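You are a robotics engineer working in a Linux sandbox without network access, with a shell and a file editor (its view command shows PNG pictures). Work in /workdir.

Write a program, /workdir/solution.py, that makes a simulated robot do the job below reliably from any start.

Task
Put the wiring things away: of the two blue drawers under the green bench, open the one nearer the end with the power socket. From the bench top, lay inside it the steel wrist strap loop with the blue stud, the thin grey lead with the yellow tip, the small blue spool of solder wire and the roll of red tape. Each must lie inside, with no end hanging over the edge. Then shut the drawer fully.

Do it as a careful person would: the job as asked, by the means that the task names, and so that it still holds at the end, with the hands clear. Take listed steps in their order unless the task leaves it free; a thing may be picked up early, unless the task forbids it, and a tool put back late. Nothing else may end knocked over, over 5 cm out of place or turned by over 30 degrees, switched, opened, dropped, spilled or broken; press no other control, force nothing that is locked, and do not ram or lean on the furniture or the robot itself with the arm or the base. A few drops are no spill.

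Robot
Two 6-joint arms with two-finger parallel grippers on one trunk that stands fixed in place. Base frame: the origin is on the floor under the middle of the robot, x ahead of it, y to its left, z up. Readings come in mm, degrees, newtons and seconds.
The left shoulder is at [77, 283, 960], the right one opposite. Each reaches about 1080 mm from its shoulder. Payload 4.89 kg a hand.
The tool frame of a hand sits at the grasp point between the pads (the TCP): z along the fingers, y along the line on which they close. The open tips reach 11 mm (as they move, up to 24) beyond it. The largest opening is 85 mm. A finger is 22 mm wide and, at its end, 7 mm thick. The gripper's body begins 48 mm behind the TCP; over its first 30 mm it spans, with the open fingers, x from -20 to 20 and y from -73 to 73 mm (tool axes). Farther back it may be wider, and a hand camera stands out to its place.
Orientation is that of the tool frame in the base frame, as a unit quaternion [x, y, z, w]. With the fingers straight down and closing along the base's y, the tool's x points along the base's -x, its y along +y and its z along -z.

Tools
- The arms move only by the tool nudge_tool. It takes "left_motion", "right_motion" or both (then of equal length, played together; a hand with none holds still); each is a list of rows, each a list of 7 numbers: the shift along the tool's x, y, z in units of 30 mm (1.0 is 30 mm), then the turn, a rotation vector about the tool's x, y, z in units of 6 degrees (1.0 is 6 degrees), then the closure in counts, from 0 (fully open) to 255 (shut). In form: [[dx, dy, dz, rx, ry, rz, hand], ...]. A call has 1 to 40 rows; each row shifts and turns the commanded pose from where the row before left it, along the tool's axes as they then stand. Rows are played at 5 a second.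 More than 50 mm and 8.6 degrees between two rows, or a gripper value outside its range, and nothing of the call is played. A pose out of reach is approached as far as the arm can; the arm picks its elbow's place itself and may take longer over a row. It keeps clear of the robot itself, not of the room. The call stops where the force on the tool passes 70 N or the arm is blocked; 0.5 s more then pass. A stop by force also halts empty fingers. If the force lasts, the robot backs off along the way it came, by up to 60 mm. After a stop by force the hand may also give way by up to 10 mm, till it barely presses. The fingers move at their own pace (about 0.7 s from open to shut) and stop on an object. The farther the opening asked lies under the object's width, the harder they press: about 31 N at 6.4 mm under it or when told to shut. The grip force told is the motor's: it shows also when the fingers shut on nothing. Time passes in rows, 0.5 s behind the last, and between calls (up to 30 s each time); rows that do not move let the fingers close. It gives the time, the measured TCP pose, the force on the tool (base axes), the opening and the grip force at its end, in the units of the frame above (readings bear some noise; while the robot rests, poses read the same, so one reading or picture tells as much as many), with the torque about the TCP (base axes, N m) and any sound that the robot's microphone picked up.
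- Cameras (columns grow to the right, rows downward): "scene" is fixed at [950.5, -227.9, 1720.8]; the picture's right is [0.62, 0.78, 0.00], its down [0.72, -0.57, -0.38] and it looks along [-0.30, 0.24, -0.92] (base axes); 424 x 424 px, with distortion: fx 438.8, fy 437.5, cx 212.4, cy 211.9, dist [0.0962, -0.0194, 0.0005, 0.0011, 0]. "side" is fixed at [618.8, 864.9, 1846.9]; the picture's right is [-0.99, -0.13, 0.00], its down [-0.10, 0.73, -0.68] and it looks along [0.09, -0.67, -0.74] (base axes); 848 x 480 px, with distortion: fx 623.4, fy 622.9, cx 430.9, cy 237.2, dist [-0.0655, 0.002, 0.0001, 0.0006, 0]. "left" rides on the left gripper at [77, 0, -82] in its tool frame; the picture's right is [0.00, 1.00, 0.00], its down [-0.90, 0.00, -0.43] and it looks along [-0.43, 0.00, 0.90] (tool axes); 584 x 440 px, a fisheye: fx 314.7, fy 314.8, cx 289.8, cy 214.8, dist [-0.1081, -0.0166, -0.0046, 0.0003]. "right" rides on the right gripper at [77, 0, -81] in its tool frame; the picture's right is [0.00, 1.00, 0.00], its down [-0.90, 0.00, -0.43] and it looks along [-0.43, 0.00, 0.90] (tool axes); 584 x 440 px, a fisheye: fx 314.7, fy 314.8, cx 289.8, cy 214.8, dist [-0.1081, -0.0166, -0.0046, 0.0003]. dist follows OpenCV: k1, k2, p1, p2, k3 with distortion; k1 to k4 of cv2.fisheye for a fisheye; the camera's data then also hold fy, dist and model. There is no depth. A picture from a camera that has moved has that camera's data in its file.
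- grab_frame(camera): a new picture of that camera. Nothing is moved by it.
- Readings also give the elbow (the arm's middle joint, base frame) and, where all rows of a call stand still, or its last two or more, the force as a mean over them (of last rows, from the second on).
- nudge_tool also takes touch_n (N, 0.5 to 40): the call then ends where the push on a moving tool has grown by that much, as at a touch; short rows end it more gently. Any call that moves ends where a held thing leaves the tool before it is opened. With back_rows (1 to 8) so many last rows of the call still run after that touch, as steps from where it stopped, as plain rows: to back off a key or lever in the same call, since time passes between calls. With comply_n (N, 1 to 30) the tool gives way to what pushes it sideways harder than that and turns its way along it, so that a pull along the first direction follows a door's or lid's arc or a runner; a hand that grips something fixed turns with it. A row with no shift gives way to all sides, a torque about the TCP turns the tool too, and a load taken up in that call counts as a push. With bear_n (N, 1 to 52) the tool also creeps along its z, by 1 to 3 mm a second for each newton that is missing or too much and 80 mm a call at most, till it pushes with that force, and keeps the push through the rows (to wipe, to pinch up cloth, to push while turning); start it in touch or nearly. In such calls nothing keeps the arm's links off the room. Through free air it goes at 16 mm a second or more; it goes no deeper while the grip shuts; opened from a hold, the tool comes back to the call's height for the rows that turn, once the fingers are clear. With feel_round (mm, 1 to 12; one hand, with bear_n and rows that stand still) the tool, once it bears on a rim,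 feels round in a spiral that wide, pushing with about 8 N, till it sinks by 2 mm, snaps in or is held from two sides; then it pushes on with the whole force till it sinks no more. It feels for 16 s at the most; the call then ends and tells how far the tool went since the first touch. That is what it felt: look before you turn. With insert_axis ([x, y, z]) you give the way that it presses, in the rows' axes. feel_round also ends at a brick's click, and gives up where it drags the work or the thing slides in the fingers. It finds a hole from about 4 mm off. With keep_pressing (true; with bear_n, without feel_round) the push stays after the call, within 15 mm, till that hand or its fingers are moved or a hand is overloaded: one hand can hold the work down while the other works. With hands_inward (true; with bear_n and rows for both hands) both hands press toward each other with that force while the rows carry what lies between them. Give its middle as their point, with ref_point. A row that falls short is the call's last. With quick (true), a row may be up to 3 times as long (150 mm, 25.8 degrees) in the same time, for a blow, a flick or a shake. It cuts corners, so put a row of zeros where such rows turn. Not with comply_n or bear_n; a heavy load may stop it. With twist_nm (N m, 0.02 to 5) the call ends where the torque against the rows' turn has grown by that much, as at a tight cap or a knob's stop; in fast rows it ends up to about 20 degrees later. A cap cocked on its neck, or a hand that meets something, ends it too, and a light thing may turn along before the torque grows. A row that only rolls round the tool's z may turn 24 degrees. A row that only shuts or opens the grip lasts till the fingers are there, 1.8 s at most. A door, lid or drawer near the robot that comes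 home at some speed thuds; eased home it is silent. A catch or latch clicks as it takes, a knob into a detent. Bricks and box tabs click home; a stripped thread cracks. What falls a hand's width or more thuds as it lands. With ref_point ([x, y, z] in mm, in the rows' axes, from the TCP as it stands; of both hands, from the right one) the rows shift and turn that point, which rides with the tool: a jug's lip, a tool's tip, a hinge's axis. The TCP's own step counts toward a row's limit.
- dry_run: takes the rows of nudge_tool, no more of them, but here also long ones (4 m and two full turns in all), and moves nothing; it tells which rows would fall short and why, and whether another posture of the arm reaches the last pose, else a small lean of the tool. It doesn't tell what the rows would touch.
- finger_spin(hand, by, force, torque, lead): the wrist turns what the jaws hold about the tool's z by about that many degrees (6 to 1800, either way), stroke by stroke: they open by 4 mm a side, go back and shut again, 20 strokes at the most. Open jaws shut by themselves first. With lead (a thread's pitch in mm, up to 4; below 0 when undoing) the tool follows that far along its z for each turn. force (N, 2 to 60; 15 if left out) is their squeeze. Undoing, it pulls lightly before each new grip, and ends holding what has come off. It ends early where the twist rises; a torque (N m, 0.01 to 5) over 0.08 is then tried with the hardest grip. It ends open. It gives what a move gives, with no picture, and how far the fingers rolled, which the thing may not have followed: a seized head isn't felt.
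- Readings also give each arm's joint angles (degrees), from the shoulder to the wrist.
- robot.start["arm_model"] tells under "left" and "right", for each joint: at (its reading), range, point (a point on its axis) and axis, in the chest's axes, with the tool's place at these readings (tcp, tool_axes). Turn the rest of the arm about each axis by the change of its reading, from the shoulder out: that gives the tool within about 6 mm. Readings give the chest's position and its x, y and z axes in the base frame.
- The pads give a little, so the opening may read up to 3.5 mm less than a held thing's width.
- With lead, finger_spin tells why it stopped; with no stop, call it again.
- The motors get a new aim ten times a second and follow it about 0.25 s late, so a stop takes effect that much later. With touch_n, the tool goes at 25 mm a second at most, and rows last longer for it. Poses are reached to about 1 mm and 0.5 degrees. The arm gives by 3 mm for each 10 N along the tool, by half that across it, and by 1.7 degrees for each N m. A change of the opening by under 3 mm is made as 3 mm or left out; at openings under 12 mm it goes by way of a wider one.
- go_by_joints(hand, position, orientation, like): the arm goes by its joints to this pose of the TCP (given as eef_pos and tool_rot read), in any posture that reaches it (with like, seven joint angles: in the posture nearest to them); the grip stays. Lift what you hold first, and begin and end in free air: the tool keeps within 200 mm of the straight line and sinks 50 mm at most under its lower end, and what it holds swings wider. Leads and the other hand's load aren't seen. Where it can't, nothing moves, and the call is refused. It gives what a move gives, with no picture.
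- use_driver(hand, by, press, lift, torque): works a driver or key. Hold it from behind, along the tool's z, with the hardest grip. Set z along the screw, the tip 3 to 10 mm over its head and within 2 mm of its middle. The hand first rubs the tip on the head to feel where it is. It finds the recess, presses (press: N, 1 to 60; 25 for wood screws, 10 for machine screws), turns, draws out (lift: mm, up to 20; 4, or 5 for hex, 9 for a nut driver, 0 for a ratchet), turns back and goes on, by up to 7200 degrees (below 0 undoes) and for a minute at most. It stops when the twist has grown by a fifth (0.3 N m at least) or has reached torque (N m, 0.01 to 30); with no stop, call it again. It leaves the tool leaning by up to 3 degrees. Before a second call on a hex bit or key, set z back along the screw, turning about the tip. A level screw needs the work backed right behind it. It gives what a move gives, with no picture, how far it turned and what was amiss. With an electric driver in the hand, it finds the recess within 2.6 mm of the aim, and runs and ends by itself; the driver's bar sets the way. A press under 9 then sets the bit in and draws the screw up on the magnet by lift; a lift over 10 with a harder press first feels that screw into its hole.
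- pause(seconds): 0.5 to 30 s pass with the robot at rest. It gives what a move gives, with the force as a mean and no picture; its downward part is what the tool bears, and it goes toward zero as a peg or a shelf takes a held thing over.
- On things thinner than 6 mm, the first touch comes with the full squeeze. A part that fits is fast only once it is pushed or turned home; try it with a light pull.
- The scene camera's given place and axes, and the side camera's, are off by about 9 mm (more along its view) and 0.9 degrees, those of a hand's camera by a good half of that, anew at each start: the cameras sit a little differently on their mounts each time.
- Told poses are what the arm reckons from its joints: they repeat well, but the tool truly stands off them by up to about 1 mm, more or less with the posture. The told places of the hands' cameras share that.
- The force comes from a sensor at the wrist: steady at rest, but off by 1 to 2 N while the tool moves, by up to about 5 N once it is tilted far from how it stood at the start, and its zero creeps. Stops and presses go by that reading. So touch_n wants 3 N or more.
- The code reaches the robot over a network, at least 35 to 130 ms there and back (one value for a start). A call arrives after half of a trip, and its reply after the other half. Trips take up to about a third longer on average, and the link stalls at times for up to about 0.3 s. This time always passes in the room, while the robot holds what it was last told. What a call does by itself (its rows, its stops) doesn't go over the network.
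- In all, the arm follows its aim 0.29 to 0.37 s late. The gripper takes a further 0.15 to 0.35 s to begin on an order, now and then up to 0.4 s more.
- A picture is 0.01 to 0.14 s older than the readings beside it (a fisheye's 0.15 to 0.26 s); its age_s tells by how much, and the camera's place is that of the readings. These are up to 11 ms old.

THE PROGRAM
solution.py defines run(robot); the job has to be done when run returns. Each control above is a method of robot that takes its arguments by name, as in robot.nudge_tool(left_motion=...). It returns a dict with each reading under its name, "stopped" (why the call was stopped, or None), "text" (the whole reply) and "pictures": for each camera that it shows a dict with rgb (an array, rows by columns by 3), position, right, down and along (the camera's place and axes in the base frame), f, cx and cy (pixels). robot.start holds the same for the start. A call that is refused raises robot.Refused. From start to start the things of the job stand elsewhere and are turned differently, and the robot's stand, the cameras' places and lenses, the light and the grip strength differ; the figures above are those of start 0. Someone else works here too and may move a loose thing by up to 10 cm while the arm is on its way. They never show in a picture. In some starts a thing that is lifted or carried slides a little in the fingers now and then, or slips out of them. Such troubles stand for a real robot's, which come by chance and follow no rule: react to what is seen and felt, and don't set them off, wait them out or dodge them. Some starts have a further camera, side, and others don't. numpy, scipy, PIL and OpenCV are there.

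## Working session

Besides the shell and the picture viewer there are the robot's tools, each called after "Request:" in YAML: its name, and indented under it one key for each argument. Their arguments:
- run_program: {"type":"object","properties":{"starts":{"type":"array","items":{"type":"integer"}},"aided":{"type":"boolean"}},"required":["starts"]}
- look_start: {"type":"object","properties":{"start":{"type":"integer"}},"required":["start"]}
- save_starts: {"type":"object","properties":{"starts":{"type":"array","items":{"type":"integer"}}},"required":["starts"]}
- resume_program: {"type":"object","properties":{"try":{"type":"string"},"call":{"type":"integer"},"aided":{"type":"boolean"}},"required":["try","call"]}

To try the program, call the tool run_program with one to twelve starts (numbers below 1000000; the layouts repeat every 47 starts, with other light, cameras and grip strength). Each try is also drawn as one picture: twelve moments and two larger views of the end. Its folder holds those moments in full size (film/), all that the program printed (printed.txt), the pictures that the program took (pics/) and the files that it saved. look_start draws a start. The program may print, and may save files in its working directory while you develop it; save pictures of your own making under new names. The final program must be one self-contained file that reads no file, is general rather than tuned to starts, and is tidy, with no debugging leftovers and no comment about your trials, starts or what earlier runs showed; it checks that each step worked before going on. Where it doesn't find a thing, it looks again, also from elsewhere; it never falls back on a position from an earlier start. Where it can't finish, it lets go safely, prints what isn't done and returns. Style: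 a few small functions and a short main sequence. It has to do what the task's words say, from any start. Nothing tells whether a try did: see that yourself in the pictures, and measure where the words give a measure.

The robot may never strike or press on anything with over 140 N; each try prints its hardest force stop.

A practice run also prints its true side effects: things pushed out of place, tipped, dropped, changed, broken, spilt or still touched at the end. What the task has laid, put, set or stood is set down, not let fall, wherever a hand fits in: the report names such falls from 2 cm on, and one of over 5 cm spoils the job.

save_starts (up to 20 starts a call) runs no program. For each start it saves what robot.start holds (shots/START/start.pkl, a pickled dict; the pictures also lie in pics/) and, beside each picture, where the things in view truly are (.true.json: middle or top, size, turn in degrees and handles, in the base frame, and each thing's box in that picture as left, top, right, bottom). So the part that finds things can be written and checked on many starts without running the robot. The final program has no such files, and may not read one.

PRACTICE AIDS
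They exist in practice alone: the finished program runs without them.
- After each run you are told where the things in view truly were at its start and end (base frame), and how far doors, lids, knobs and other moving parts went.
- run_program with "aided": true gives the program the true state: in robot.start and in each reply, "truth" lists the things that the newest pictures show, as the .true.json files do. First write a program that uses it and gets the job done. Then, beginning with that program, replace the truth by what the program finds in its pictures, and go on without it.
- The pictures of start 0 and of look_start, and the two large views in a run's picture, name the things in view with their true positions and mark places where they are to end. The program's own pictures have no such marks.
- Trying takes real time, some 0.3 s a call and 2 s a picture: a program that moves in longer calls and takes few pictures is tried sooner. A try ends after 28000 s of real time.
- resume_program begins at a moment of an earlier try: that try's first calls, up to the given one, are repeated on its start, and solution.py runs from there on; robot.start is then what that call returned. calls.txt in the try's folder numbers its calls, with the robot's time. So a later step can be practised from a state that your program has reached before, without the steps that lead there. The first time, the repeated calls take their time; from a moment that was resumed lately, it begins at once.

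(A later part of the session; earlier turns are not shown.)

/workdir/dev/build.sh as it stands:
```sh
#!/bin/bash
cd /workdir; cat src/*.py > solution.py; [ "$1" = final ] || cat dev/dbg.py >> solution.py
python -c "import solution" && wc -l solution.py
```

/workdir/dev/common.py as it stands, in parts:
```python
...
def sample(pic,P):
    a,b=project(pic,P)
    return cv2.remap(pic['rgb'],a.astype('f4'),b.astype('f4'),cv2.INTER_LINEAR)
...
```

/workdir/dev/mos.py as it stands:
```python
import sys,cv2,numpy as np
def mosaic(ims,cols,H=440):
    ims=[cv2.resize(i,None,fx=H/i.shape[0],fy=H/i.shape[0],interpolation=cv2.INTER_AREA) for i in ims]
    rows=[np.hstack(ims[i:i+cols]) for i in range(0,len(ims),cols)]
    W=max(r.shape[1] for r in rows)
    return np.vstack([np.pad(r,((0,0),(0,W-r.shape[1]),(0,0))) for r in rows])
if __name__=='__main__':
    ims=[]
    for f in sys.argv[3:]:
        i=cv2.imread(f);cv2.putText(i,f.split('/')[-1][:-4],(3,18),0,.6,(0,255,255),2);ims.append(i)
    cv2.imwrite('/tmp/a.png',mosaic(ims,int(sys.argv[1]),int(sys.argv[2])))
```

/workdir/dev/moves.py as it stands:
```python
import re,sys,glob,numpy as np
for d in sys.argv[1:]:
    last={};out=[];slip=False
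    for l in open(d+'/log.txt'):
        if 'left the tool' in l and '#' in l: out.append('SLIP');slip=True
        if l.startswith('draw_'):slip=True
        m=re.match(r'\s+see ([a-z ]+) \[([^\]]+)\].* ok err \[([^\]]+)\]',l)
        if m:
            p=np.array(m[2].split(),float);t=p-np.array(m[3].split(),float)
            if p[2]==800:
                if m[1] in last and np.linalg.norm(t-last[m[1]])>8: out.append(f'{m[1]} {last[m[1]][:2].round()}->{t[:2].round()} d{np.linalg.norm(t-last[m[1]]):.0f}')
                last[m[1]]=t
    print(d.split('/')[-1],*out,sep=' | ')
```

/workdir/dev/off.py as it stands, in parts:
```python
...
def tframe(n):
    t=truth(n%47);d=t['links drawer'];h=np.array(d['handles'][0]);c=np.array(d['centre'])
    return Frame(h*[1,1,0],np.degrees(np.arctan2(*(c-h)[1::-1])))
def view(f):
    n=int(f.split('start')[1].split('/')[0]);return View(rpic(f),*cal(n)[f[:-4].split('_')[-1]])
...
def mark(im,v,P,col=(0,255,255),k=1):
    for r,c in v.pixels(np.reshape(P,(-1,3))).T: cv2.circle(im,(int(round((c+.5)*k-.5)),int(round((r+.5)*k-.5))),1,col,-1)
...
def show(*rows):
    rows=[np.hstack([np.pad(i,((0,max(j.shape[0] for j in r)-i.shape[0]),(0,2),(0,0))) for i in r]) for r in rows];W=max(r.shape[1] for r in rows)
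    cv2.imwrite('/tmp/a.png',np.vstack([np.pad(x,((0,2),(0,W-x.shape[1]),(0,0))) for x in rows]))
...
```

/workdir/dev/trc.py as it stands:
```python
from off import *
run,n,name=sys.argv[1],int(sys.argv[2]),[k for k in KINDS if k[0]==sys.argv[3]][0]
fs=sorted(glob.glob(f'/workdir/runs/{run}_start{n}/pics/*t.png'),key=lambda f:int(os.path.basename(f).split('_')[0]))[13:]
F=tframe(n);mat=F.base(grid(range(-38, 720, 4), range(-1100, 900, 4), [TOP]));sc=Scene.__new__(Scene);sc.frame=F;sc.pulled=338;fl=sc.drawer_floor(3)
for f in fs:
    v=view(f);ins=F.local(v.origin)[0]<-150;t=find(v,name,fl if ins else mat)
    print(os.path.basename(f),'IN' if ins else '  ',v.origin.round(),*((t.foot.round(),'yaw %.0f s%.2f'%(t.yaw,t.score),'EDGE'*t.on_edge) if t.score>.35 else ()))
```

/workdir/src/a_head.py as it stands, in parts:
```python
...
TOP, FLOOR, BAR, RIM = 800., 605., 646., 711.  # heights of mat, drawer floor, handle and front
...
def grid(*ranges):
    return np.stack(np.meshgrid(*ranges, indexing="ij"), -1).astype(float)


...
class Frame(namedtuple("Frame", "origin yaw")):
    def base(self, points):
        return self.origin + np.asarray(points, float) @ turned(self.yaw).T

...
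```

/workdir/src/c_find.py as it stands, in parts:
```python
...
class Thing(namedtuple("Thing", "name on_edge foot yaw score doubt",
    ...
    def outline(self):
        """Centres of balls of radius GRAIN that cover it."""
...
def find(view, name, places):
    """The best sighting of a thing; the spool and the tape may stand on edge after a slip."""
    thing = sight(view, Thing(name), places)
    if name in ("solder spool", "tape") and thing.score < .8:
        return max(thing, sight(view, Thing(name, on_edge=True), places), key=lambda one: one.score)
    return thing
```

Request:
run_program:
  starts: [500]
  aided: true

```text
start 500: the program ran to its end; ended at 499 s after 267 calls; force stops 0; side effects: none; picture: runs/022_start500/film.png
truly, at the start (base frame, mm): links drawer middle [876.0, 91.0, 633.0], slid to 0.0 (shut 0.0, open 363.0); steel wrist band middle [1052.0, -127.0, 808.0], turned -92.0 degrees; crimped lead middle [845.0, -143.0, 804.0], turned 10.0 degrees; solder wire spool middle [1042.0, -233.0, 818.0], turned -28.0 degrees; insulating tape middle [718.0, 19.0, 809.0], turned 13.0 degrees
truly, at the end (base frame, mm): links drawer middle [876.0, 91.0, 633.0], slid to 0.0 (shut 0.0, open 363.0); steel wrist band middle [951.0, -61.0, 613.0], turned 155.0 degrees; crimped lead middle [851.0, 51.0, 609.0], turned -112.0 degrees; solder wire spool middle [762.0, -39.0, 623.0], turned -146.0 degrees; insulating tape middle [859.0, -42.0, 614.0], turned 27.0 degrees; mixing stick middle [659.0, -740.0, 803.0], turned -92.0 degrees
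truly, parts that move: links drawer slides from 0 (shut) to 363 (open) mm: 0 at the start, 0 to 335.5 on the way, 0 at the end; heat gun switch slides from 0 (shut) to 14 (open) mm: 0 at the start, 0 to 0 on the way, 0 at the end; continuity tester power switch turns from 0 (shut) to 90 (open) degrees: 0 at the start, 0 to 0 on the way, 0 at the end; continuity tester lid turns from 0 (shut) to 85 (open) degrees: -0 at the start, -0 to -0 on the way, -0 at the end; continuity tester start button slides from 0 (shut) to 4 (open) mm: -0 at the start, -0 to -0 on the way, -0 at the end
A try to put away the wrist strap failed: forced over the bench
A try to put away the wrist strap failed: the fingers do not hold it
A try to put away the lead failed: forced over the drawer
A try to put away the solder spool failed: forced over the drawer
All four lie in the shut drawer.
```

```bash
cd /workdir && python dev/moves.py runs/022*; awk '/^put_away wrist/{c++} c>=1&&c<=2' runs/022_start500/log.txt | grep -v -E " pic |see (solder|lead|tape)" | cut -c1-150 | head -50
```

```text
022_start500 | wrist strap [1052. -123.]->[1063.  -97.] d28
put_away wrist strap
line_up wrist strap
  #71 t130 l 17 rows g0  [ 352.   680.  1092.8] F [ 0.5 -0.6  0.2] w 85.1 
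  #73 t138 r 40 rows g0  [ 906.5 -188.4  917.9] F [ 0.1 -1.  -0.3] w 85.1 
  #74 t141 r 7 rows g0  [ 991.8 -112.3  890.8] F [ 0.3 -0.5  0.5] w 85.1 
    see wrist strap [1052.  -121.8  800. ] yaw 264 s1.00 d3.6 ok err [-0.2  0.2 -8. ] tilt 0
  #78 t144 r 3 rows g0  [ 991.1 -109.3  892.3] F [ 0.1 -0.3  0.2] w 85.1 
    see wrist strap [1051.8 -121.9  800. ] yaw 279 s1.00 d3.6 ok err [-0.4  0.1 -8. ] tilt 0
  #82 t147 r 3 rows g0  [ 990.  -114.3  893.1] F [ 0.8 -0.3 -0.1] w 85.1 
    see wrist strap [1052.1 -121.7  800. ] yaw 264 s1.00 d3.6 ok err [-0.1  0.3 -8. ] tilt 0
  #86 t150 r 3 rows g0  [ 990.2 -109.7  891.9] F [0.2 0.7 0. ] w 85.1 
    see wrist strap [1051.7 -121.7  800. ] yaw 264 s1.00 d3.6 ok err [-0.4  0.3 -8. ] tilt 0
line_up => right tilt 40 turn 80 span 811 roll -157 at [1046.  -125.2  823.5] cpu 2.9
pick_up
  #89 t153 r 2 rows g0  [1005.8 -113.7  873. ] F [0.6 0.5 0.1] w 85.1 
  #90 t156 r 14 rows g0 {'touch_n': 6} [1045.9 -125.4  823.7] F [ 0.4 -0.5  0. ] w 85.1 
  #91 t158 r 1 rows g255  [1045.9 -125.5  823.9] F [ 0.2 -0.3  0.5] w 74.9 
  #92 t160 r 5 rows g255  [1009.5 -114.2  868.1] F [ 0.3 -0.8 -0.4] w 74.9 
  #95 t163 r 4 rows g255  [1046.  -125.3  848.5] F [ 0.6  1.  -0.3] w 74.9 
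set_down
  #96 t165 r 40 rows g255 {'touch_n': 4} [1046.1 -125.3  823.9] F [1.  0.4 0.8] w 74.9 stopped in row 11 (right hand): the force on the tool changed b
  #97 t167 r 40 rows g255 {'touch_n': 8} [1046.  -125.3  823.8] F [0.1 0.2 1.7] w 74.9 stopped in row 4 (right hand): the force on the tool changed by
  #98 t168 r 1 rows g0  [1046.1 -125.3  823.8] F [ 0.8  0.3 -0.4] w 85.1 
  #99 t170 r 6 rows g0  [ 990.7 -109.6  892.6] F [ 0.7  0.1 -0.6] w 85.1 
set_down => aim z 628.5 cpu 0.0
look_down_on
  #101 t172 r 6 rows g0  [ 955.4 -105.4 1053.1] F [-0.3 -0.1 -0.1] w 85.1 
    see wrist strap [1051.8 -122.8  800. ] yaw 264 s1.00 d6.1 ok err [-0.3  0.2 -8. ] tilt 0
put_away TROUBLE forced over the bench
put_away wrist strap
line_up wrist strap
  #105 t176 r 6 rows g0  [ 991.1 -110.5  892.7] F [ 1.   0.  -0.5] w 85.1 
    see wrist strap [1052.1 -122.1  800. ] yaw 264 s1.00 d3.6 ok err [-0.1  0.9 -8. ] tilt 0
line_up => right tilt 40 turn 80 span 812 roll -157 at [1046.3 -125.6  823.5] cpu 1.0
pick_up
  #108 t179 r 2 rows g0  [1006.6 -113.6  873. ] F [ 1.  -0.5 -0.1] w 85.1 
  #109 t182 r 14 rows g0 {'touch_n': 6} [1045.8 -125.3  822.5] F [-0.4 -0.5  0.3] w 85.1 
  #110 t184 r 1 rows g255  [1045.9 -125.5  825.9] F [ 1.1 -1.   3.7] w 19.4 
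  #111 t186 r 1 rows g0  [1045.8 -125.6  825.7] F [ 0.7 -0.8 -1.3] w 85.1 
  #112 t188 r 5 rows g0  [1010.4 -115.3  865.7] F [ 1.2 -0.3  0.2] w 85.1 
pick_up TROUBLE the fingers do not hold it
look_down_on
  #115 t191 r 7 rows g0  [ 960.6 -117.3 1053.6] F [ 0.5 -0.2 -0.9] w 85.1 
    see wrist strap [1061.8  -98.   800. ] yaw 246 s1.00 d6.2 ok err [-1.1 -0.6 -8. ] tilt 0
put_away TROUBLE the fingers do not hold it
```

```bash
cd /workdir && dev/build.sh final && cp solution.py dev/solution_v11.py && tail -3 solution.py && python -c "
import random; random.seed(7); s=random.sample(range(1000,1000000),24); print(s[:12],[x%47 for x in s[:12]]); print(s[12:],[x%47 for x in s[12:]])"
```

```text
965 solution.py
    for hand in SIDE:
        tried(f"take the {hand} hand clear", park, body, scene, hand)
    print(f"Not done: {'; '.join(undone)}." if undone else "All four lie in the shut drawer.")
[340563, 994908, 159176, 415002, 683554, 51631, 76954, 862168, 562913, 99702, 384452, 612097] [1, 12, 34, 39, 33, 25, 15, 0, 41, 15, 39, 16]
[61816, 954893, 533084, 226127, 40317, 91122, 455710, 439485, 74248, 253353, 96119, 578814] [11, 41, 10, 10, 38, 36, 45, 35, 35, 23, 4, 9]
```

Request:
run_program:
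  starts: [340563,994908,159176,415002,683554,51631,76954,862168,562913,99702,384452,612097]

```text
start 340563: the program ran to its end; ended at 362 s after 180 calls; force stops 0; side effects: none; picture: runs/023_start340563/film.png
truly, at the start (base frame, mm): links drawer middle [834.0, 277.0, 633.0], slid to 0.0 (shut 0.0, open 363.0); steel wrist band middle [1005.0, 109.0, 808.0], turned -9.0 degrees; crimped lead middle [783.0, 86.0, 804.0], turned -95.0 degrees; solder wire spool middle [934.0, 3.0, 818.0], turned -100.0 degrees; insulating tape middle [808.0, 253.0, 809.0], turned -27.0 degrees; battery link middle [701.0, 616.0, 809.0], turned -87.0 degrees; battery link middle [737.0, 612.0, 809.0], turned -82.0 degrees; links tray middle [753.0, 621.0, 820.0], turned -85.0 degrees; battery link middle [772.0, 616.0, 809.0], turned -83.0 degrees; heat gun switch middle [921.0, 393.0, 977.0], slid to 0.0 (shut 0.0, open 14.0); battery link middle [806.0, 625.0, 809.0], turned -86.0 degrees; heat gun middle [950.0, 331.0, 885.0], turned -65.0 degrees
truly, at the end (base frame, mm): links drawer middle [834.0, 277.0, 633.0], slid to -0.0 (shut 0.0, open 363.0); steel wrist band middle [724.0, 378.0, 613.0], turned 110.0 degrees; crimped lead middle [833.0, 195.0, 609.0], turned -40.0 degrees; solder wire spool middle [937.0, 154.0, 623.0], turned -160.0 degrees; insulating tape middle [768.0, 142.0, 614.0], turned 128.0 degrees
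truly, parts that move: links drawer slides from 0 (shut) to 363 (open) mm: 0 at the start, 0 to 336.9 on the way, -0 at the end; heat gun switch slides from 0 (shut) to 14 (open) mm: 0 at the start, 0 to 0 on the way, 0 at the end; continuity tester power switch turns from 0 (shut) to 90 (open) degrees: 0 at the start, 0 to 0 on the way, 0 at the end; continuity tester lid turns from 0 (shut) to 85 (open) degrees: -0 at the start, -0 to -0 on the way, -0 at the end; continuity tester start button slides from 0 (shut) to 4 (open) mm: -0 at the start, -0 to -0 on the way, -0 at the end
All four lie in the shut drawer.

start 994908: the program ran to its end; ended at 315 s after 172 calls; force stops 0; side effects: none; picture: runs/023_start994908/film.png
truly, at the start (base frame, mm): links drawer middle [858.0, 231.0, 633.0], slid to 0.0 (shut 0.0, open 363.0); steel wrist band middle [736.0, -43.0, 808.0], turned -170.0 degrees; crimped lead middle [944.0, 115.0, 804.0], turned -153.0 degrees; solder wire spool middle [790.0, 114.0, 818.0], turned -169.0 degrees; insulating tape middle [758.0, 394.0, 809.0], turned -3.0 degrees; battery link middle [716.0, 566.0, 809.0], turned -85.0 degrees; battery link middle [752.0, 563.0, 809.0], turned -80.0 degrees; heat gun switch middle [942.0, 350.0, 977.0], slid to 0.0 (shut 0.0, open 14.0); links tray middle [767.0, 573.0, 820.0], turned -83.0 degrees
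truly, at the end (base frame, mm): links drawer middle [858.0, 231.0, 633.0], slid to -0.0 (shut 0.0, open 363.0); steel wrist band middle [756.0, 333.0, 613.0], turned -41.0 degrees; crimped lead middle [820.0, 133.0, 609.0], turned 97.0 degrees; solder wire spool middle [876.0, 131.0, 623.0], turned 52.0 degrees; insulating tape middle [876.0, 371.0, 614.0], turned 0.0 degrees
truly, parts that move: links drawer slides from 0 (shut) to 363 (open) mm: 0 at the start, 0 to 339.1 on the way, -0 at the end; heat gun switch slides from 0 (shut) to 14 (open) mm: 0 at the start, 0 to 0 on the way, 0 at the end; continuity tester power switch turns from 0 (shut) to 90 (open) degrees: 0 at the start, 0 to 0 on the way, 0 at the end; continuity tester lid turns from 0 (shut) to 85 (open) degrees: -0 at the start, -0 to -0 on the way, -0 at the end; continuity tester start button slides from 0 (shut) to 4 (open) mm: -0 at the start, -0 to -0 on the way, -0 at the end
All four lie in the shut drawer.

start 159176: the program ran to its end; ended at 390 s after 200 calls; force stops 0; side effects: none; picture: runs/023_start159176/film.png
truly, at the start (base frame, mm): links drawer middle [873.0, 202.0, 633.0], slid to 0.0 (shut 0.0, open 363.0); steel wrist band middle [1036.0, -14.0, 808.0], turned -63.0 degrees; crimped lead middle [829.0, -57.0, 804.0], turned -72.0 degrees; solder wire spool middle [1045.0, 81.0, 818.0], turned -90.0 degrees; insulating tape middle [773.0, 350.0, 809.0], turned -33.0 degrees
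truly, at the end (base frame, mm): links drawer middle [873.0, 202.0, 633.0], slid to 0.0 (shut 0.0, open 363.0); steel wrist band middle [782.0, 58.0, 613.0], turned -151.0 degrees; crimped lead middle [851.0, 155.0, 609.0], turned 75.0 degrees; solder wire spool middle [780.0, 342.0, 623.0], turned 8.0 degrees; insulating tape middle [927.0, 308.0, 614.0], turned -23.0 degrees
truly, parts that move: links drawer slides from 0 (shut) to 363 (open) mm: 0 at the start, 0 to 338.7 on the way, 0 at the end; heat gun switch slides from 0 (shut) to 14 (open) mm: 0 at the start, 0 to 0 on the way, 0 at the end; continuity tester power switch turns from 0 (shut) to 90 (open) degrees: 0 at the start, 0 to 0 on the way, 0 at the end; continuity tester lid turns from 0 (shut) to 85 (open) degrees: -0 at the start, -0 to -0 on the way, -0 at the end; continuity tester start button slides from 0 (shut) to 4 (open) mm: -0 at the start, -0 to -0 on the way, -0 at the end
A try to put away the wrist strap failed: the fingers do not hold it
All four lie in the shut drawer.

start 415002: the program ran to its end; ended at 405 s after 209 calls; force stops 0; side effects: none; picture: runs/023_start415002/film.png
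truly, at the start (base frame, mm): links drawer middle [925.0, 18.0, 633.0], slid to 0.0 (shut 0.0, open 363.0); steel wrist band middle [822.0, -156.0, 808.0], turned -91.0 degrees; crimped lead middle [820.0, -295.0, 804.0], turned 48.0 degrees; solder wire spool middle [1056.0, -253.0, 818.0], turned 38.0 degrees; insulating tape middle [887.0, -1.0, 809.0], turned 59.0 degrees
truly, at the end (base frame, mm): links drawer middle [925.0, 18.0, 633.0], slid to -0.0 (shut 0.0, open 363.0); steel wrist band middle [889.0, -66.0, 613.0], turned 109.0 degrees; crimped lead middle [969.0, 103.0, 611.0], turned -67.0 degrees; solder wire spool middle [824.0, -103.0, 623.0], turned -115.0 degrees; insulating tape middle [853.0, 138.0, 614.0], turned -165.0 degrees
truly, parts that move: links drawer slides from 0 (shut) to 363 (open) mm: 0 at the start, 0 to 334.1 on the way, -0 at the end; heat gun switch slides from 0 (shut) to 14 (open) mm: 0 at the start, 0 to 0 on the way, 0 at the end; continuity tester power switch turns from 0 (shut) to 90 (open) degrees: 0 at the start, 0 to 0 on the way, 0 at the end; continuity tester lid turns from 0 (shut) to 85 (open) degrees: -0 at the start, -0 to -0 on the way, -0 at the end; continuity tester start button slides from 0 (shut) to 4 (open) mm: -0 at the start, -0 to -0 on the way, -0 at the end
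A try to put away the lead failed: the fingers do not hold it
A try to put away the lead failed: the right hand did not arrive: stopped in row 11 (right hand): the held thing left the tool; the commanded pose is now the measured one
All four lie in the shut drawer.

start 683554: the program ran to its end; ended at 903 s after 468 calls; force stops 0; side effects: none; picture: runs/023_start683554/film.png
truly, at the start (base frame, mm): links drawer middle [868.0, 185.0, 633.0], slid to 0.0 (shut 0.0, open 363.0); steel wrist band middle [724.0, 134.0, 808.0], turned -118.0 degrees; crimped lead middle [752.0, -219.0, 804.0], turned -93.0 degrees; solder wire spool middle [727.0, -5.0, 818.0], turned -83.0 degrees; insulating tape middle [842.0, 330.0, 809.0], turned -49.0 degrees; battery link middle [737.0, 524.0, 809.0], turned -87.0 degrees; battery link middle [773.0, 520.0, 809.0], turned -82.0 degrees; links tray middle [789.0, 529.0, 820.0], turned -85.0 degrees; battery link middle [808.0, 524.0, 809.0], turned -83.0 degrees; battery link middle [842.0, 533.0, 809.0], turned -86.0 degrees; heat gun switch middle [956.0, 300.0, 977.0], slid to 0.0 (shut 0.0, open 14.0); heat gun middle [984.0, 238.0, 885.0], turned -65.0 degrees
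truly, at the end (base frame, mm): links drawer middle [868.0, 185.0, 633.0], slid to 0.0 (shut 0.0, open 363.0); steel wrist band middle [771.0, 278.0, 615.0], turned -38.0 degrees; crimped lead middle [895.0, 270.0, 612.0], turned -54.0 degrees; solder wire spool middle [846.0, 111.0, 623.0], turned 7.0 degrees; insulating tape middle [886.0, 38.0, 614.0], turned -73.0 degrees
truly, parts that move: links drawer slides from 0 (shut) to 363 (open) mm: 0 at the start, 0 to 338.2 on the way, 0 at the end; heat gun switch slides from 0 (shut) to 14 (open) mm: 0 at the start, 0 to 0 on the way, 0 at the end; continuity tester power switch turns from 0 (shut) to 90 (open) degrees: 0 at the start, 0 to 0 on the way, 0 at the end; continuity tester lid turns from 0 (shut) to 85 (open) degrees: -0 at the start, -0 to -0 on the way, -0 at the end; continuity tester start button slides from 0 (shut) to 4 (open) mm: -0 at the start, -0 to -0 on the way, -0 at the end
A try to put away the solder spool failed: no free way within reach
A try to put away the solder spool failed: it is not in sight
A try to put away the solder spool failed: it is not in sight
A try to put away the solder spool failed: it is not in sight
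A try to put away the solder spool failed: it is not in sight
Not done: the solder spool is not in the drawer.

start 51631: the program ran to its end; ended at 342 s after 176 calls; force stops 0; side effects: none; picture: runs/023_start51631/film.png
truly, at the start (base frame, mm): links drawer middle [621.0, -576.0, 633.0], slid to 0.0 (shut 0.0, open 363.0); steel wrist band middle [455.0, -605.0, 808.0], turned -163.0 degrees; crimped lead middle [316.0, -647.0, 804.0], turned -141.0 degrees; solder wire spool middle [693.0, -841.0, 818.0], turned -142.0 degrees; insulating tape middle [626.0, -364.0, 809.0], turned -57.0 degrees; heat gun switch middle [766.0, -582.0, 977.0], slid to 0.0 (shut 0.0, open 14.0); heat gun middle [732.0, -641.0, 885.0], turned -120.0 degrees
truly, at the end (base frame, mm): links drawer middle [621.0, -576.0, 633.0], slid to 0.0 (shut 0.0, open 363.0); steel wrist band middle [646.0, -428.0, 613.0], turned 94.0 degrees; crimped lead middle [729.0, -521.0, 609.0], turned -95.0 degrees; solder wire spool middle [775.0, -539.0, 623.0], turned -72.0 degrees; insulating tape middle [668.0, -590.0, 622.0], turned 153.0 degrees; loose-sleeved battery link middle [297.0, -968.0, 805.0], turned -140.0 degrees; continuity tester power switch middle [555.0, -956.0, 846.0], turned to 0.0 degrees (shut 0.0, open 90.0); heat gun middle [732.0, -641.0, 885.0], turned -120.0 degrees; continuity tester start button middle [475.0, -1032.0, 852.0], slid to -0.0 (shut 0.0, open 4.0); heat gun switch middle [766.0, -582.0, 977.0], slid to 0.0 (shut 0.0, open 14.0); loose-sleeved battery link middle [342.0, -1021.0, 805.0], turned -140.0 degrees
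truly, parts that move: links drawer slides from 0 (shut) to 363 (open) mm: 0 at the start, 0 to 336.9 on the way, 0 at the end; heat gun switch slides from 0 (shut) to 14 (open) mm: 0 at the start, 0 to 0 on the way, 0 at the end; continuity tester power switch turns from 0 (shut) to 90 (open) degrees: 0 at the start, 0 to 0 on the way, 0 at the end; continuity tester start button slides from 0 (shut) to 4 (open) mm: -0 at the start, -0 to -0 on the way, -0 at the end; continuity tester lid turns from 0 (shut) to 85 (open) degrees: -0 at the start, -0 to -0 on the way, -0 at the end
All four lie in the shut drawer.

start 76954: the program ran to its end; ended at 384 s after 187 calls; force stops 0; side effects: none; picture: runs/023_start76954/film.png
truly, at the start (base frame, mm): links drawer middle [828.0, 251.0, 633.0], slid to 0.0 (shut 0.0, open 363.0); steel wrist band middle [1014.0, -3.0, 808.0], turned -142.0 degrees; crimped lead middle [738.0, -110.0, 804.0], turned -44.0 degrees; solder wire spool middle [895.0, 50.0, 818.0], turned -52.0 degrees; insulating tape middle [691.0, 81.0, 809.0], turned -118.0 degrees; heat gun switch middle [921.0, 362.0, 977.0], slid to 0.0 (shut 0.0, open 14.0); battery link middle [714.0, 597.0, 809.0], turned -90.0 degrees; battery link middle [750.0, 591.0, 809.0], turned -85.0 degrees; links tray middle [766.0, 599.0, 820.0], turned -88.0 degrees; battery link middle [785.0, 593.0, 809.0], turned -86.0 degrees; battery link middle [819.0, 601.0, 809.0], turned -89.0 degrees; heat gun middle [947.0, 299.0, 885.0], turned -68.0 degrees; loose-sleeved battery link middle [936.0, -245.0, 805.0], turned -88.0 degrees
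truly, at the end (base frame, mm): links drawer middle [828.0, 251.0, 633.0], slid to 0.0 (shut 0.0, open 363.0); steel wrist band middle [932.0, 115.0, 613.0], turned 132.0 degrees; crimped lead middle [780.0, 167.0, 609.0], turned -118.0 degrees; solder wire spool middle [738.0, 349.0, 623.0], turned 100.0 degrees; insulating tape middle [822.0, 148.0, 614.0], turned -67.0 degrees
truly, parts that move: links drawer slides from 0 (shut) to 363 (open) mm: 0 at the start, 0 to 337.6 on the way, 0 at the end; heat gun switch slides from 0 (shut) to 14 (open) mm: 0 at the start, 0 to 0 on the way, 0 at the end; continuity tester power switch turns from 0 (shut) to 90 (open) degrees: 0 at the start, 0 to 0 on the way, 0 at the end; continuity tester lid turns from 0 (shut) to 85 (open) degrees: -0 at the start, -0 to -0 on the way, -0 at the end; continuity tester start button slides from 0 (shut) to 4 (open) mm: -0 at the start, -0 to -0 on the way, -0 at the end
A try to put away the tape failed: the fingers do not hold it
All four lie in the shut drawer.

start 862168: the program ran to its end; ended at 356 s after 192 calls; force stops 0; side effects: none; picture: runs/023_start862168/film.png
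truly, at the start (base frame, mm): links drawer middle [896.0, 203.0, 633.0], slid to 0.0 (shut 0.0, open 363.0); steel wrist band middle [981.0, -9.0, 808.0], turned -44.0 degrees; crimped lead middle [870.0, -201.0, 804.0], turned -87.0 degrees; solder wire spool middle [819.0, -215.0, 818.0], turned 14.0 degrees; insulating tape middle [781.0, 158.0, 809.0], turned 105.0 degrees; heat gun switch middle [992.0, 311.0, 977.0], slid to 0.0 (shut 0.0, open 14.0)
truly, at the end (base frame, mm): links drawer middle [896.0, 203.0, 633.0], slid to -0.0 (shut 0.0, open 363.0); steel wrist band middle [807.0, 312.0, 613.0], turned 140.0 degrees; crimped lead middle [887.0, 121.0, 609.0], turned 135.0 degrees; solder wire spool middle [853.0, 86.0, 623.0], turned -65.0 degrees; insulating tape middle [914.0, 339.0, 614.0], turned -40.0 degrees
truly, parts that move: links drawer slides from 0 (shut) to 363 (open) mm: 0 at the start, 0 to 341.4 on the way, -0 at the end; heat gun switch slides from 0 (shut) to 14 (open) mm: 0 at the start, 0 to 0 on the way, 0 at the end; continuity tester power switch turns from 0 (shut) to 90 (open) degrees: 0 at the start, 0 to 0 on the way, 0 at the end; continuity tester lid turns from 0 (shut) to 85 (open) degrees: -0 at the start, -0 to -0 on the way, -0 at the end; continuity tester start button slides from 0 (shut) to 4 (open) mm: -0 at the start, -0 to -0 on the way, -0 at the end
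All four lie in the shut drawer.

start 562913: the program ran to its end; ended at 353 s after 184 calls; force stops 0; side effects: none; picture: runs/023_start562913/film.png
truly, at the start (base frame, mm): links drawer middle [782.0, -496.0, 633.0], slid to 0.0 (shut 0.0, open 363.0); steel wrist band middle [802.0, -724.0, 808.0], turned -177.0 degrees; crimped lead middle [372.0, -784.0, 804.0], turned -50.0 degrees; solder wire spool middle [754.0, -812.0, 818.0], turned 119.0 degrees; insulating tape middle [742.0, -475.0, 809.0], turned -152.0 degrees
truly, at the end (base frame, mm): links drawer middle [782.0, -496.0, 633.0], slid to 0.0 (shut 0.0, open 363.0); steel wrist band middle [786.0, -359.0, 615.0], turned -93.0 degrees; crimped lead middle [734.0, -515.0, 609.0], turned 33.0 degrees; solder wire spool middle [712.0, -580.0, 623.0], turned 82.0 degrees; insulating tape middle [884.0, -463.0, 614.0], turned -74.0 degrees; loose-sleeved battery link middle [516.0, -929.0, 805.0], turned -132.0 degrees
truly, parts that move: links drawer slides from 0 (shut) to 363 (open) mm: 0 at the start, 0 to 342.2 on the way, 0 at the end; heat gun switch slides from 0 (shut) to 14 (open) mm: 0 at the start, 0 to 0 on the way, 0 at the end; continuity tester power switch turns from 0 (shut) to 90 (open) degrees: 0 at the start, 0 to 0 on the way, 0 at the end; continuity tester lid turns from 0 (shut) to 85 (open) degrees: -0 at the start, -0 to -0 on the way, -0 at the end; continuity tester start button slides from 0 (shut) to 4 (open) mm: -0 at the start, -0 to -0 on the way, -0 at the end
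A try to put away the lead failed: the fingers do not hold it
All four lie in the shut drawer.

start 99702: the program ran to its end; ended at 354 s after 172 calls; force stops 0; side effects: none; picture: runs/023_start99702/film.png
truly, at the start (base frame, mm): links drawer middle [828.0, 251.0, 633.0], slid to 0.0 (shut 0.0, open 363.0); steel wrist band middle [1014.0, -3.0, 808.0], turned -142.0 degrees; crimped lead middle [738.0, -110.0, 804.0], turned -44.0 degrees; solder wire spool middle [895.0, 50.0, 818.0], turned -52.0 degrees; insulating tape middle [691.0, 81.0, 809.0], turned -118.0 degrees; battery link middle [714.0, 597.0, 809.0], turned -90.0 degrees; battery link middle [750.0, 591.0, 809.0], turned -85.0 degrees; links tray middle [766.0, 599.0, 820.0], turned -88.0 degrees; battery link middle [785.0, 593.0, 809.0], turned -86.0 degrees; battery link middle [819.0, 601.0, 809.0], turned -89.0 degrees; heat gun middle [947.0, 299.0, 885.0], turned -68.0 degrees
truly, at the end (base frame, mm): links drawer middle [828.0, 251.0, 633.0], slid to 0.0 (shut 0.0, open 363.0); steel wrist band middle [933.0, 110.0, 613.0], turned 134.0 degrees; crimped lead middle [832.0, 140.0, 609.0], turned -28.0 degrees; solder wire spool middle [739.0, 356.0, 623.0], turned 85.0 degrees; insulating tape middle [796.0, 103.0, 614.0], turned -27.0 degrees
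truly, parts that move: links drawer slides from 0 (shut) to 363 (open) mm: 0 at the start, 0 to 339.5 on the way, 0 at the end; heat gun switch slides from 0 (shut) to 14 (open) mm: 0 at the start, 0 to 0 on the way, 0 at the end; continuity tester power switch turns from 0 (shut) to 90 (open) degrees: 0 at the start, 0 to 0 on the way, 0 at the end; continuity tester lid turns from 0 (shut) to 85 (open) degrees: -0 at the start, -0 to -0 on the way, -0 at the end; continuity tester start button slides from 0 (shut) to 4 (open) mm: -0 at the start, -0 to -0 on the way, -0 at the end
All four lie in the shut drawer.

start 384452: the program ran to its end; ended at 337 s after 178 calls; force stops 0; side effects: none; picture: runs/023_start384452/film.png
truly, at the start (base frame, mm): links drawer middle [925.0, 18.0, 633.0], slid to 0.0 (shut 0.0, open 363.0); steel wrist band middle [822.0, -156.0, 808.0], turned -91.0 degrees; crimped lead middle [820.0, -295.0, 804.0], turned 48.0 degrees; solder wire spool middle [1056.0, -253.0, 818.0], turned 38.0 degrees; insulating tape middle [887.0, -1.0, 809.0], turned 59.0 degrees
truly, at the end (base frame, mm): links drawer middle [925.0, 18.0, 633.0], slid to -0.0 (shut 0.0, open 363.0); steel wrist band middle [847.0, 134.0, 613.0], turned -42.0 degrees; crimped lead middle [890.0, -89.0, 609.0], turned 114.0 degrees; solder wire spool middle [1000.0, -131.0, 623.0], turned -25.0 degrees; insulating tape middle [844.0, -113.0, 614.0], turned -76.0 degrees
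truly, parts that move: links drawer slides from 0 (shut) to 363 (open) mm: 0 at the start, 0 to 338.6 on the way, -0 at the end; heat gun switch slides from 0 (shut) to 14 (open) mm: 0 at the start, 0 to 0 on the way, 0 at the end; continuity tester power switch turns from 0 (shut) to 90 (open) degrees: 0 at the start, 0 to 0 on the way, 0 at the end; continuity tester lid turns from 0 (shut) to 85 (open) degrees: -0 at the start, -0 to -0 on the way, -0 at the end; continuity tester start button slides from 0 (shut) to 4 (open) mm: -0 at the start, -0 to -0 on the way, -0 at the end
All four lie in the shut drawer.

start 612097: the program ran to its end; ended at 346 s after 175 calls; force stops 0; side effects: none; picture: runs/023_start612097/film.png
truly, at the start (base frame, mm): links drawer middle [889.0, 252.0, 633.0], slid to 0.0 (shut 0.0, open 363.0); steel wrist band middle [851.0, -98.0, 808.0], turned -132.0 degrees; crimped lead middle [809.0, -273.0, 804.0], turned 174.0 degrees; solder wire spool middle [803.0, 90.0, 818.0], turned 132.0 degrees; insulating tape middle [776.0, 188.0, 809.0], turned 128.0 degrees; battery link middle [761.0, 592.0, 809.0], turned -88.0 degrees; battery link middle [797.0, 588.0, 809.0], turned -83.0 degrees; heat gun switch middle [978.0, 367.0, 977.0], slid to 0.0 (shut 0.0, open 14.0); links tray middle [813.0, 597.0, 820.0], turned -86.0 degrees; battery link middle [832.0, 592.0, 809.0], turned -84.0 degrees
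truly, at the end (base frame, mm): links drawer middle [889.0, 252.0, 633.0], slid to -0.0 (shut 0.0, open 363.0); steel wrist band middle [785.0, 360.0, 613.0], turned 147.0 degrees; crimped lead middle [844.0, 164.0, 609.0], turned 64.0 degrees; solder wire spool middle [888.0, 153.0, 623.0], turned 6.0 degrees; insulating tape middle [899.0, 393.0, 614.0], turned 57.0 degrees
truly, parts that move: links drawer slides from 0 (shut) to 363 (open) mm: 0 at the start, 0 to 339 on the way, -0 at the end; heat gun switch slides from 0 (shut) to 14 (open) mm: 0 at the start, 0 to 0 on the way, 0 at the end; continuity tester power switch turns from 0 (shut) to 90 (open) degrees: 0 at the start, 0 to 0 on the way, 0 at the end; continuity tester lid turns from 0 (shut) to 85 (open) degrees: -0 at the start, -0 to -0 on the way, -0 at the end; continuity tester start button slides from 0 (shut) to 4 (open) mm: -0 at the start, -0 to -0 on the way, -0 at the end
All four lie in the shut drawer.
```

Request:
save_starts:
  starts: [683554]

```text
shots/683554: start.pkl, pics/000_scene.true.json, pics/000_right.true.json, pics/000_left.true.json, pics/000_side.true.json
```

```bash
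cd /workdir/dev && python trc.py 023 683554 s | head -16; python - <<'E'
from off import *
n=683554;F=tframe(n);mat=F.base(grid(range(-38, 720, 4), range(-1100, 900, 4), [TOP]))
fs=sorted(glob.glob(f'/workdir/runs/023_start{n}/pics/*t.png'),key=lambda f:int(os.path.basename(f).split('_')[0]))[19:27]
ims=[]
for f in fs:
    v=view(f);t=find(v,'solder spool',mat)
    if .55<t.score<.9:
        im=cv2.resize(v.picture['rgb'][:,:,::-1],None,fx=1.5,fy=1.5,interpolation=cv2.INTER_CUBIC);mark(im,v,t.outline(),k=1.5);ims.append(im);print(f,t)
show(ims[:1])
E
```

```text
088_left.png IN [456. 141. 952.]
092_left.png    [704.  76. 985.] [729.  -3. 800.] yaw 0 s0.35 
097_left.png    [696.  75. 985.] [729.  -5. 800.] yaw 0 s0.61 
115_left.png IN [457. 141. 952.]
121_right.png    [ 748. -291.  992.] [727.  -3. 800.] yaw 0 s0.62 
140_right.png IN [452. 142. 955.]
146_left.png    [716. -72. 987.] [728.  -5. 800.] yaw 0 s1.00 
164_left.png IN [455. 139. 951.] [510.  78. 605.] yaw 0 s1.00 
168_left.png    [877. 275. 986.] [843. 502. 800.] yaw 270 s0.66 EDGE
185_left.png IN [456. 141. 951.] [510.  78. 605.] yaw 0 s1.00 
190_left.png    [ 840.  503. 1152.] [850. 453. 800.] yaw 0 s0.38 
194_left.png    [ 600.  449. 1150.] [844. 535. 800.] yaw 0 s0.36 
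198_left.png    [ 974.  480. 1149.]
204_left.png    [ 999.  223. 1150.] [857. 456. 800.] yaw 91 s0.41 EDGE
208_left.png    [ 623.  191. 1149.] [850. 455. 800.] yaw 0 s0.40 
212_left.png    [ 646.  -70. 1150.]
/workdir/runs/023_start683554/pics/168_left.png Thing(name='solder spool', on_edge=True, foot=array([843.4, 501.7, 800. ]), yaw=np.float64(269.809725429061), score=np.float32(0.66200423), doubt=np.float64(14.57962335047897))
```

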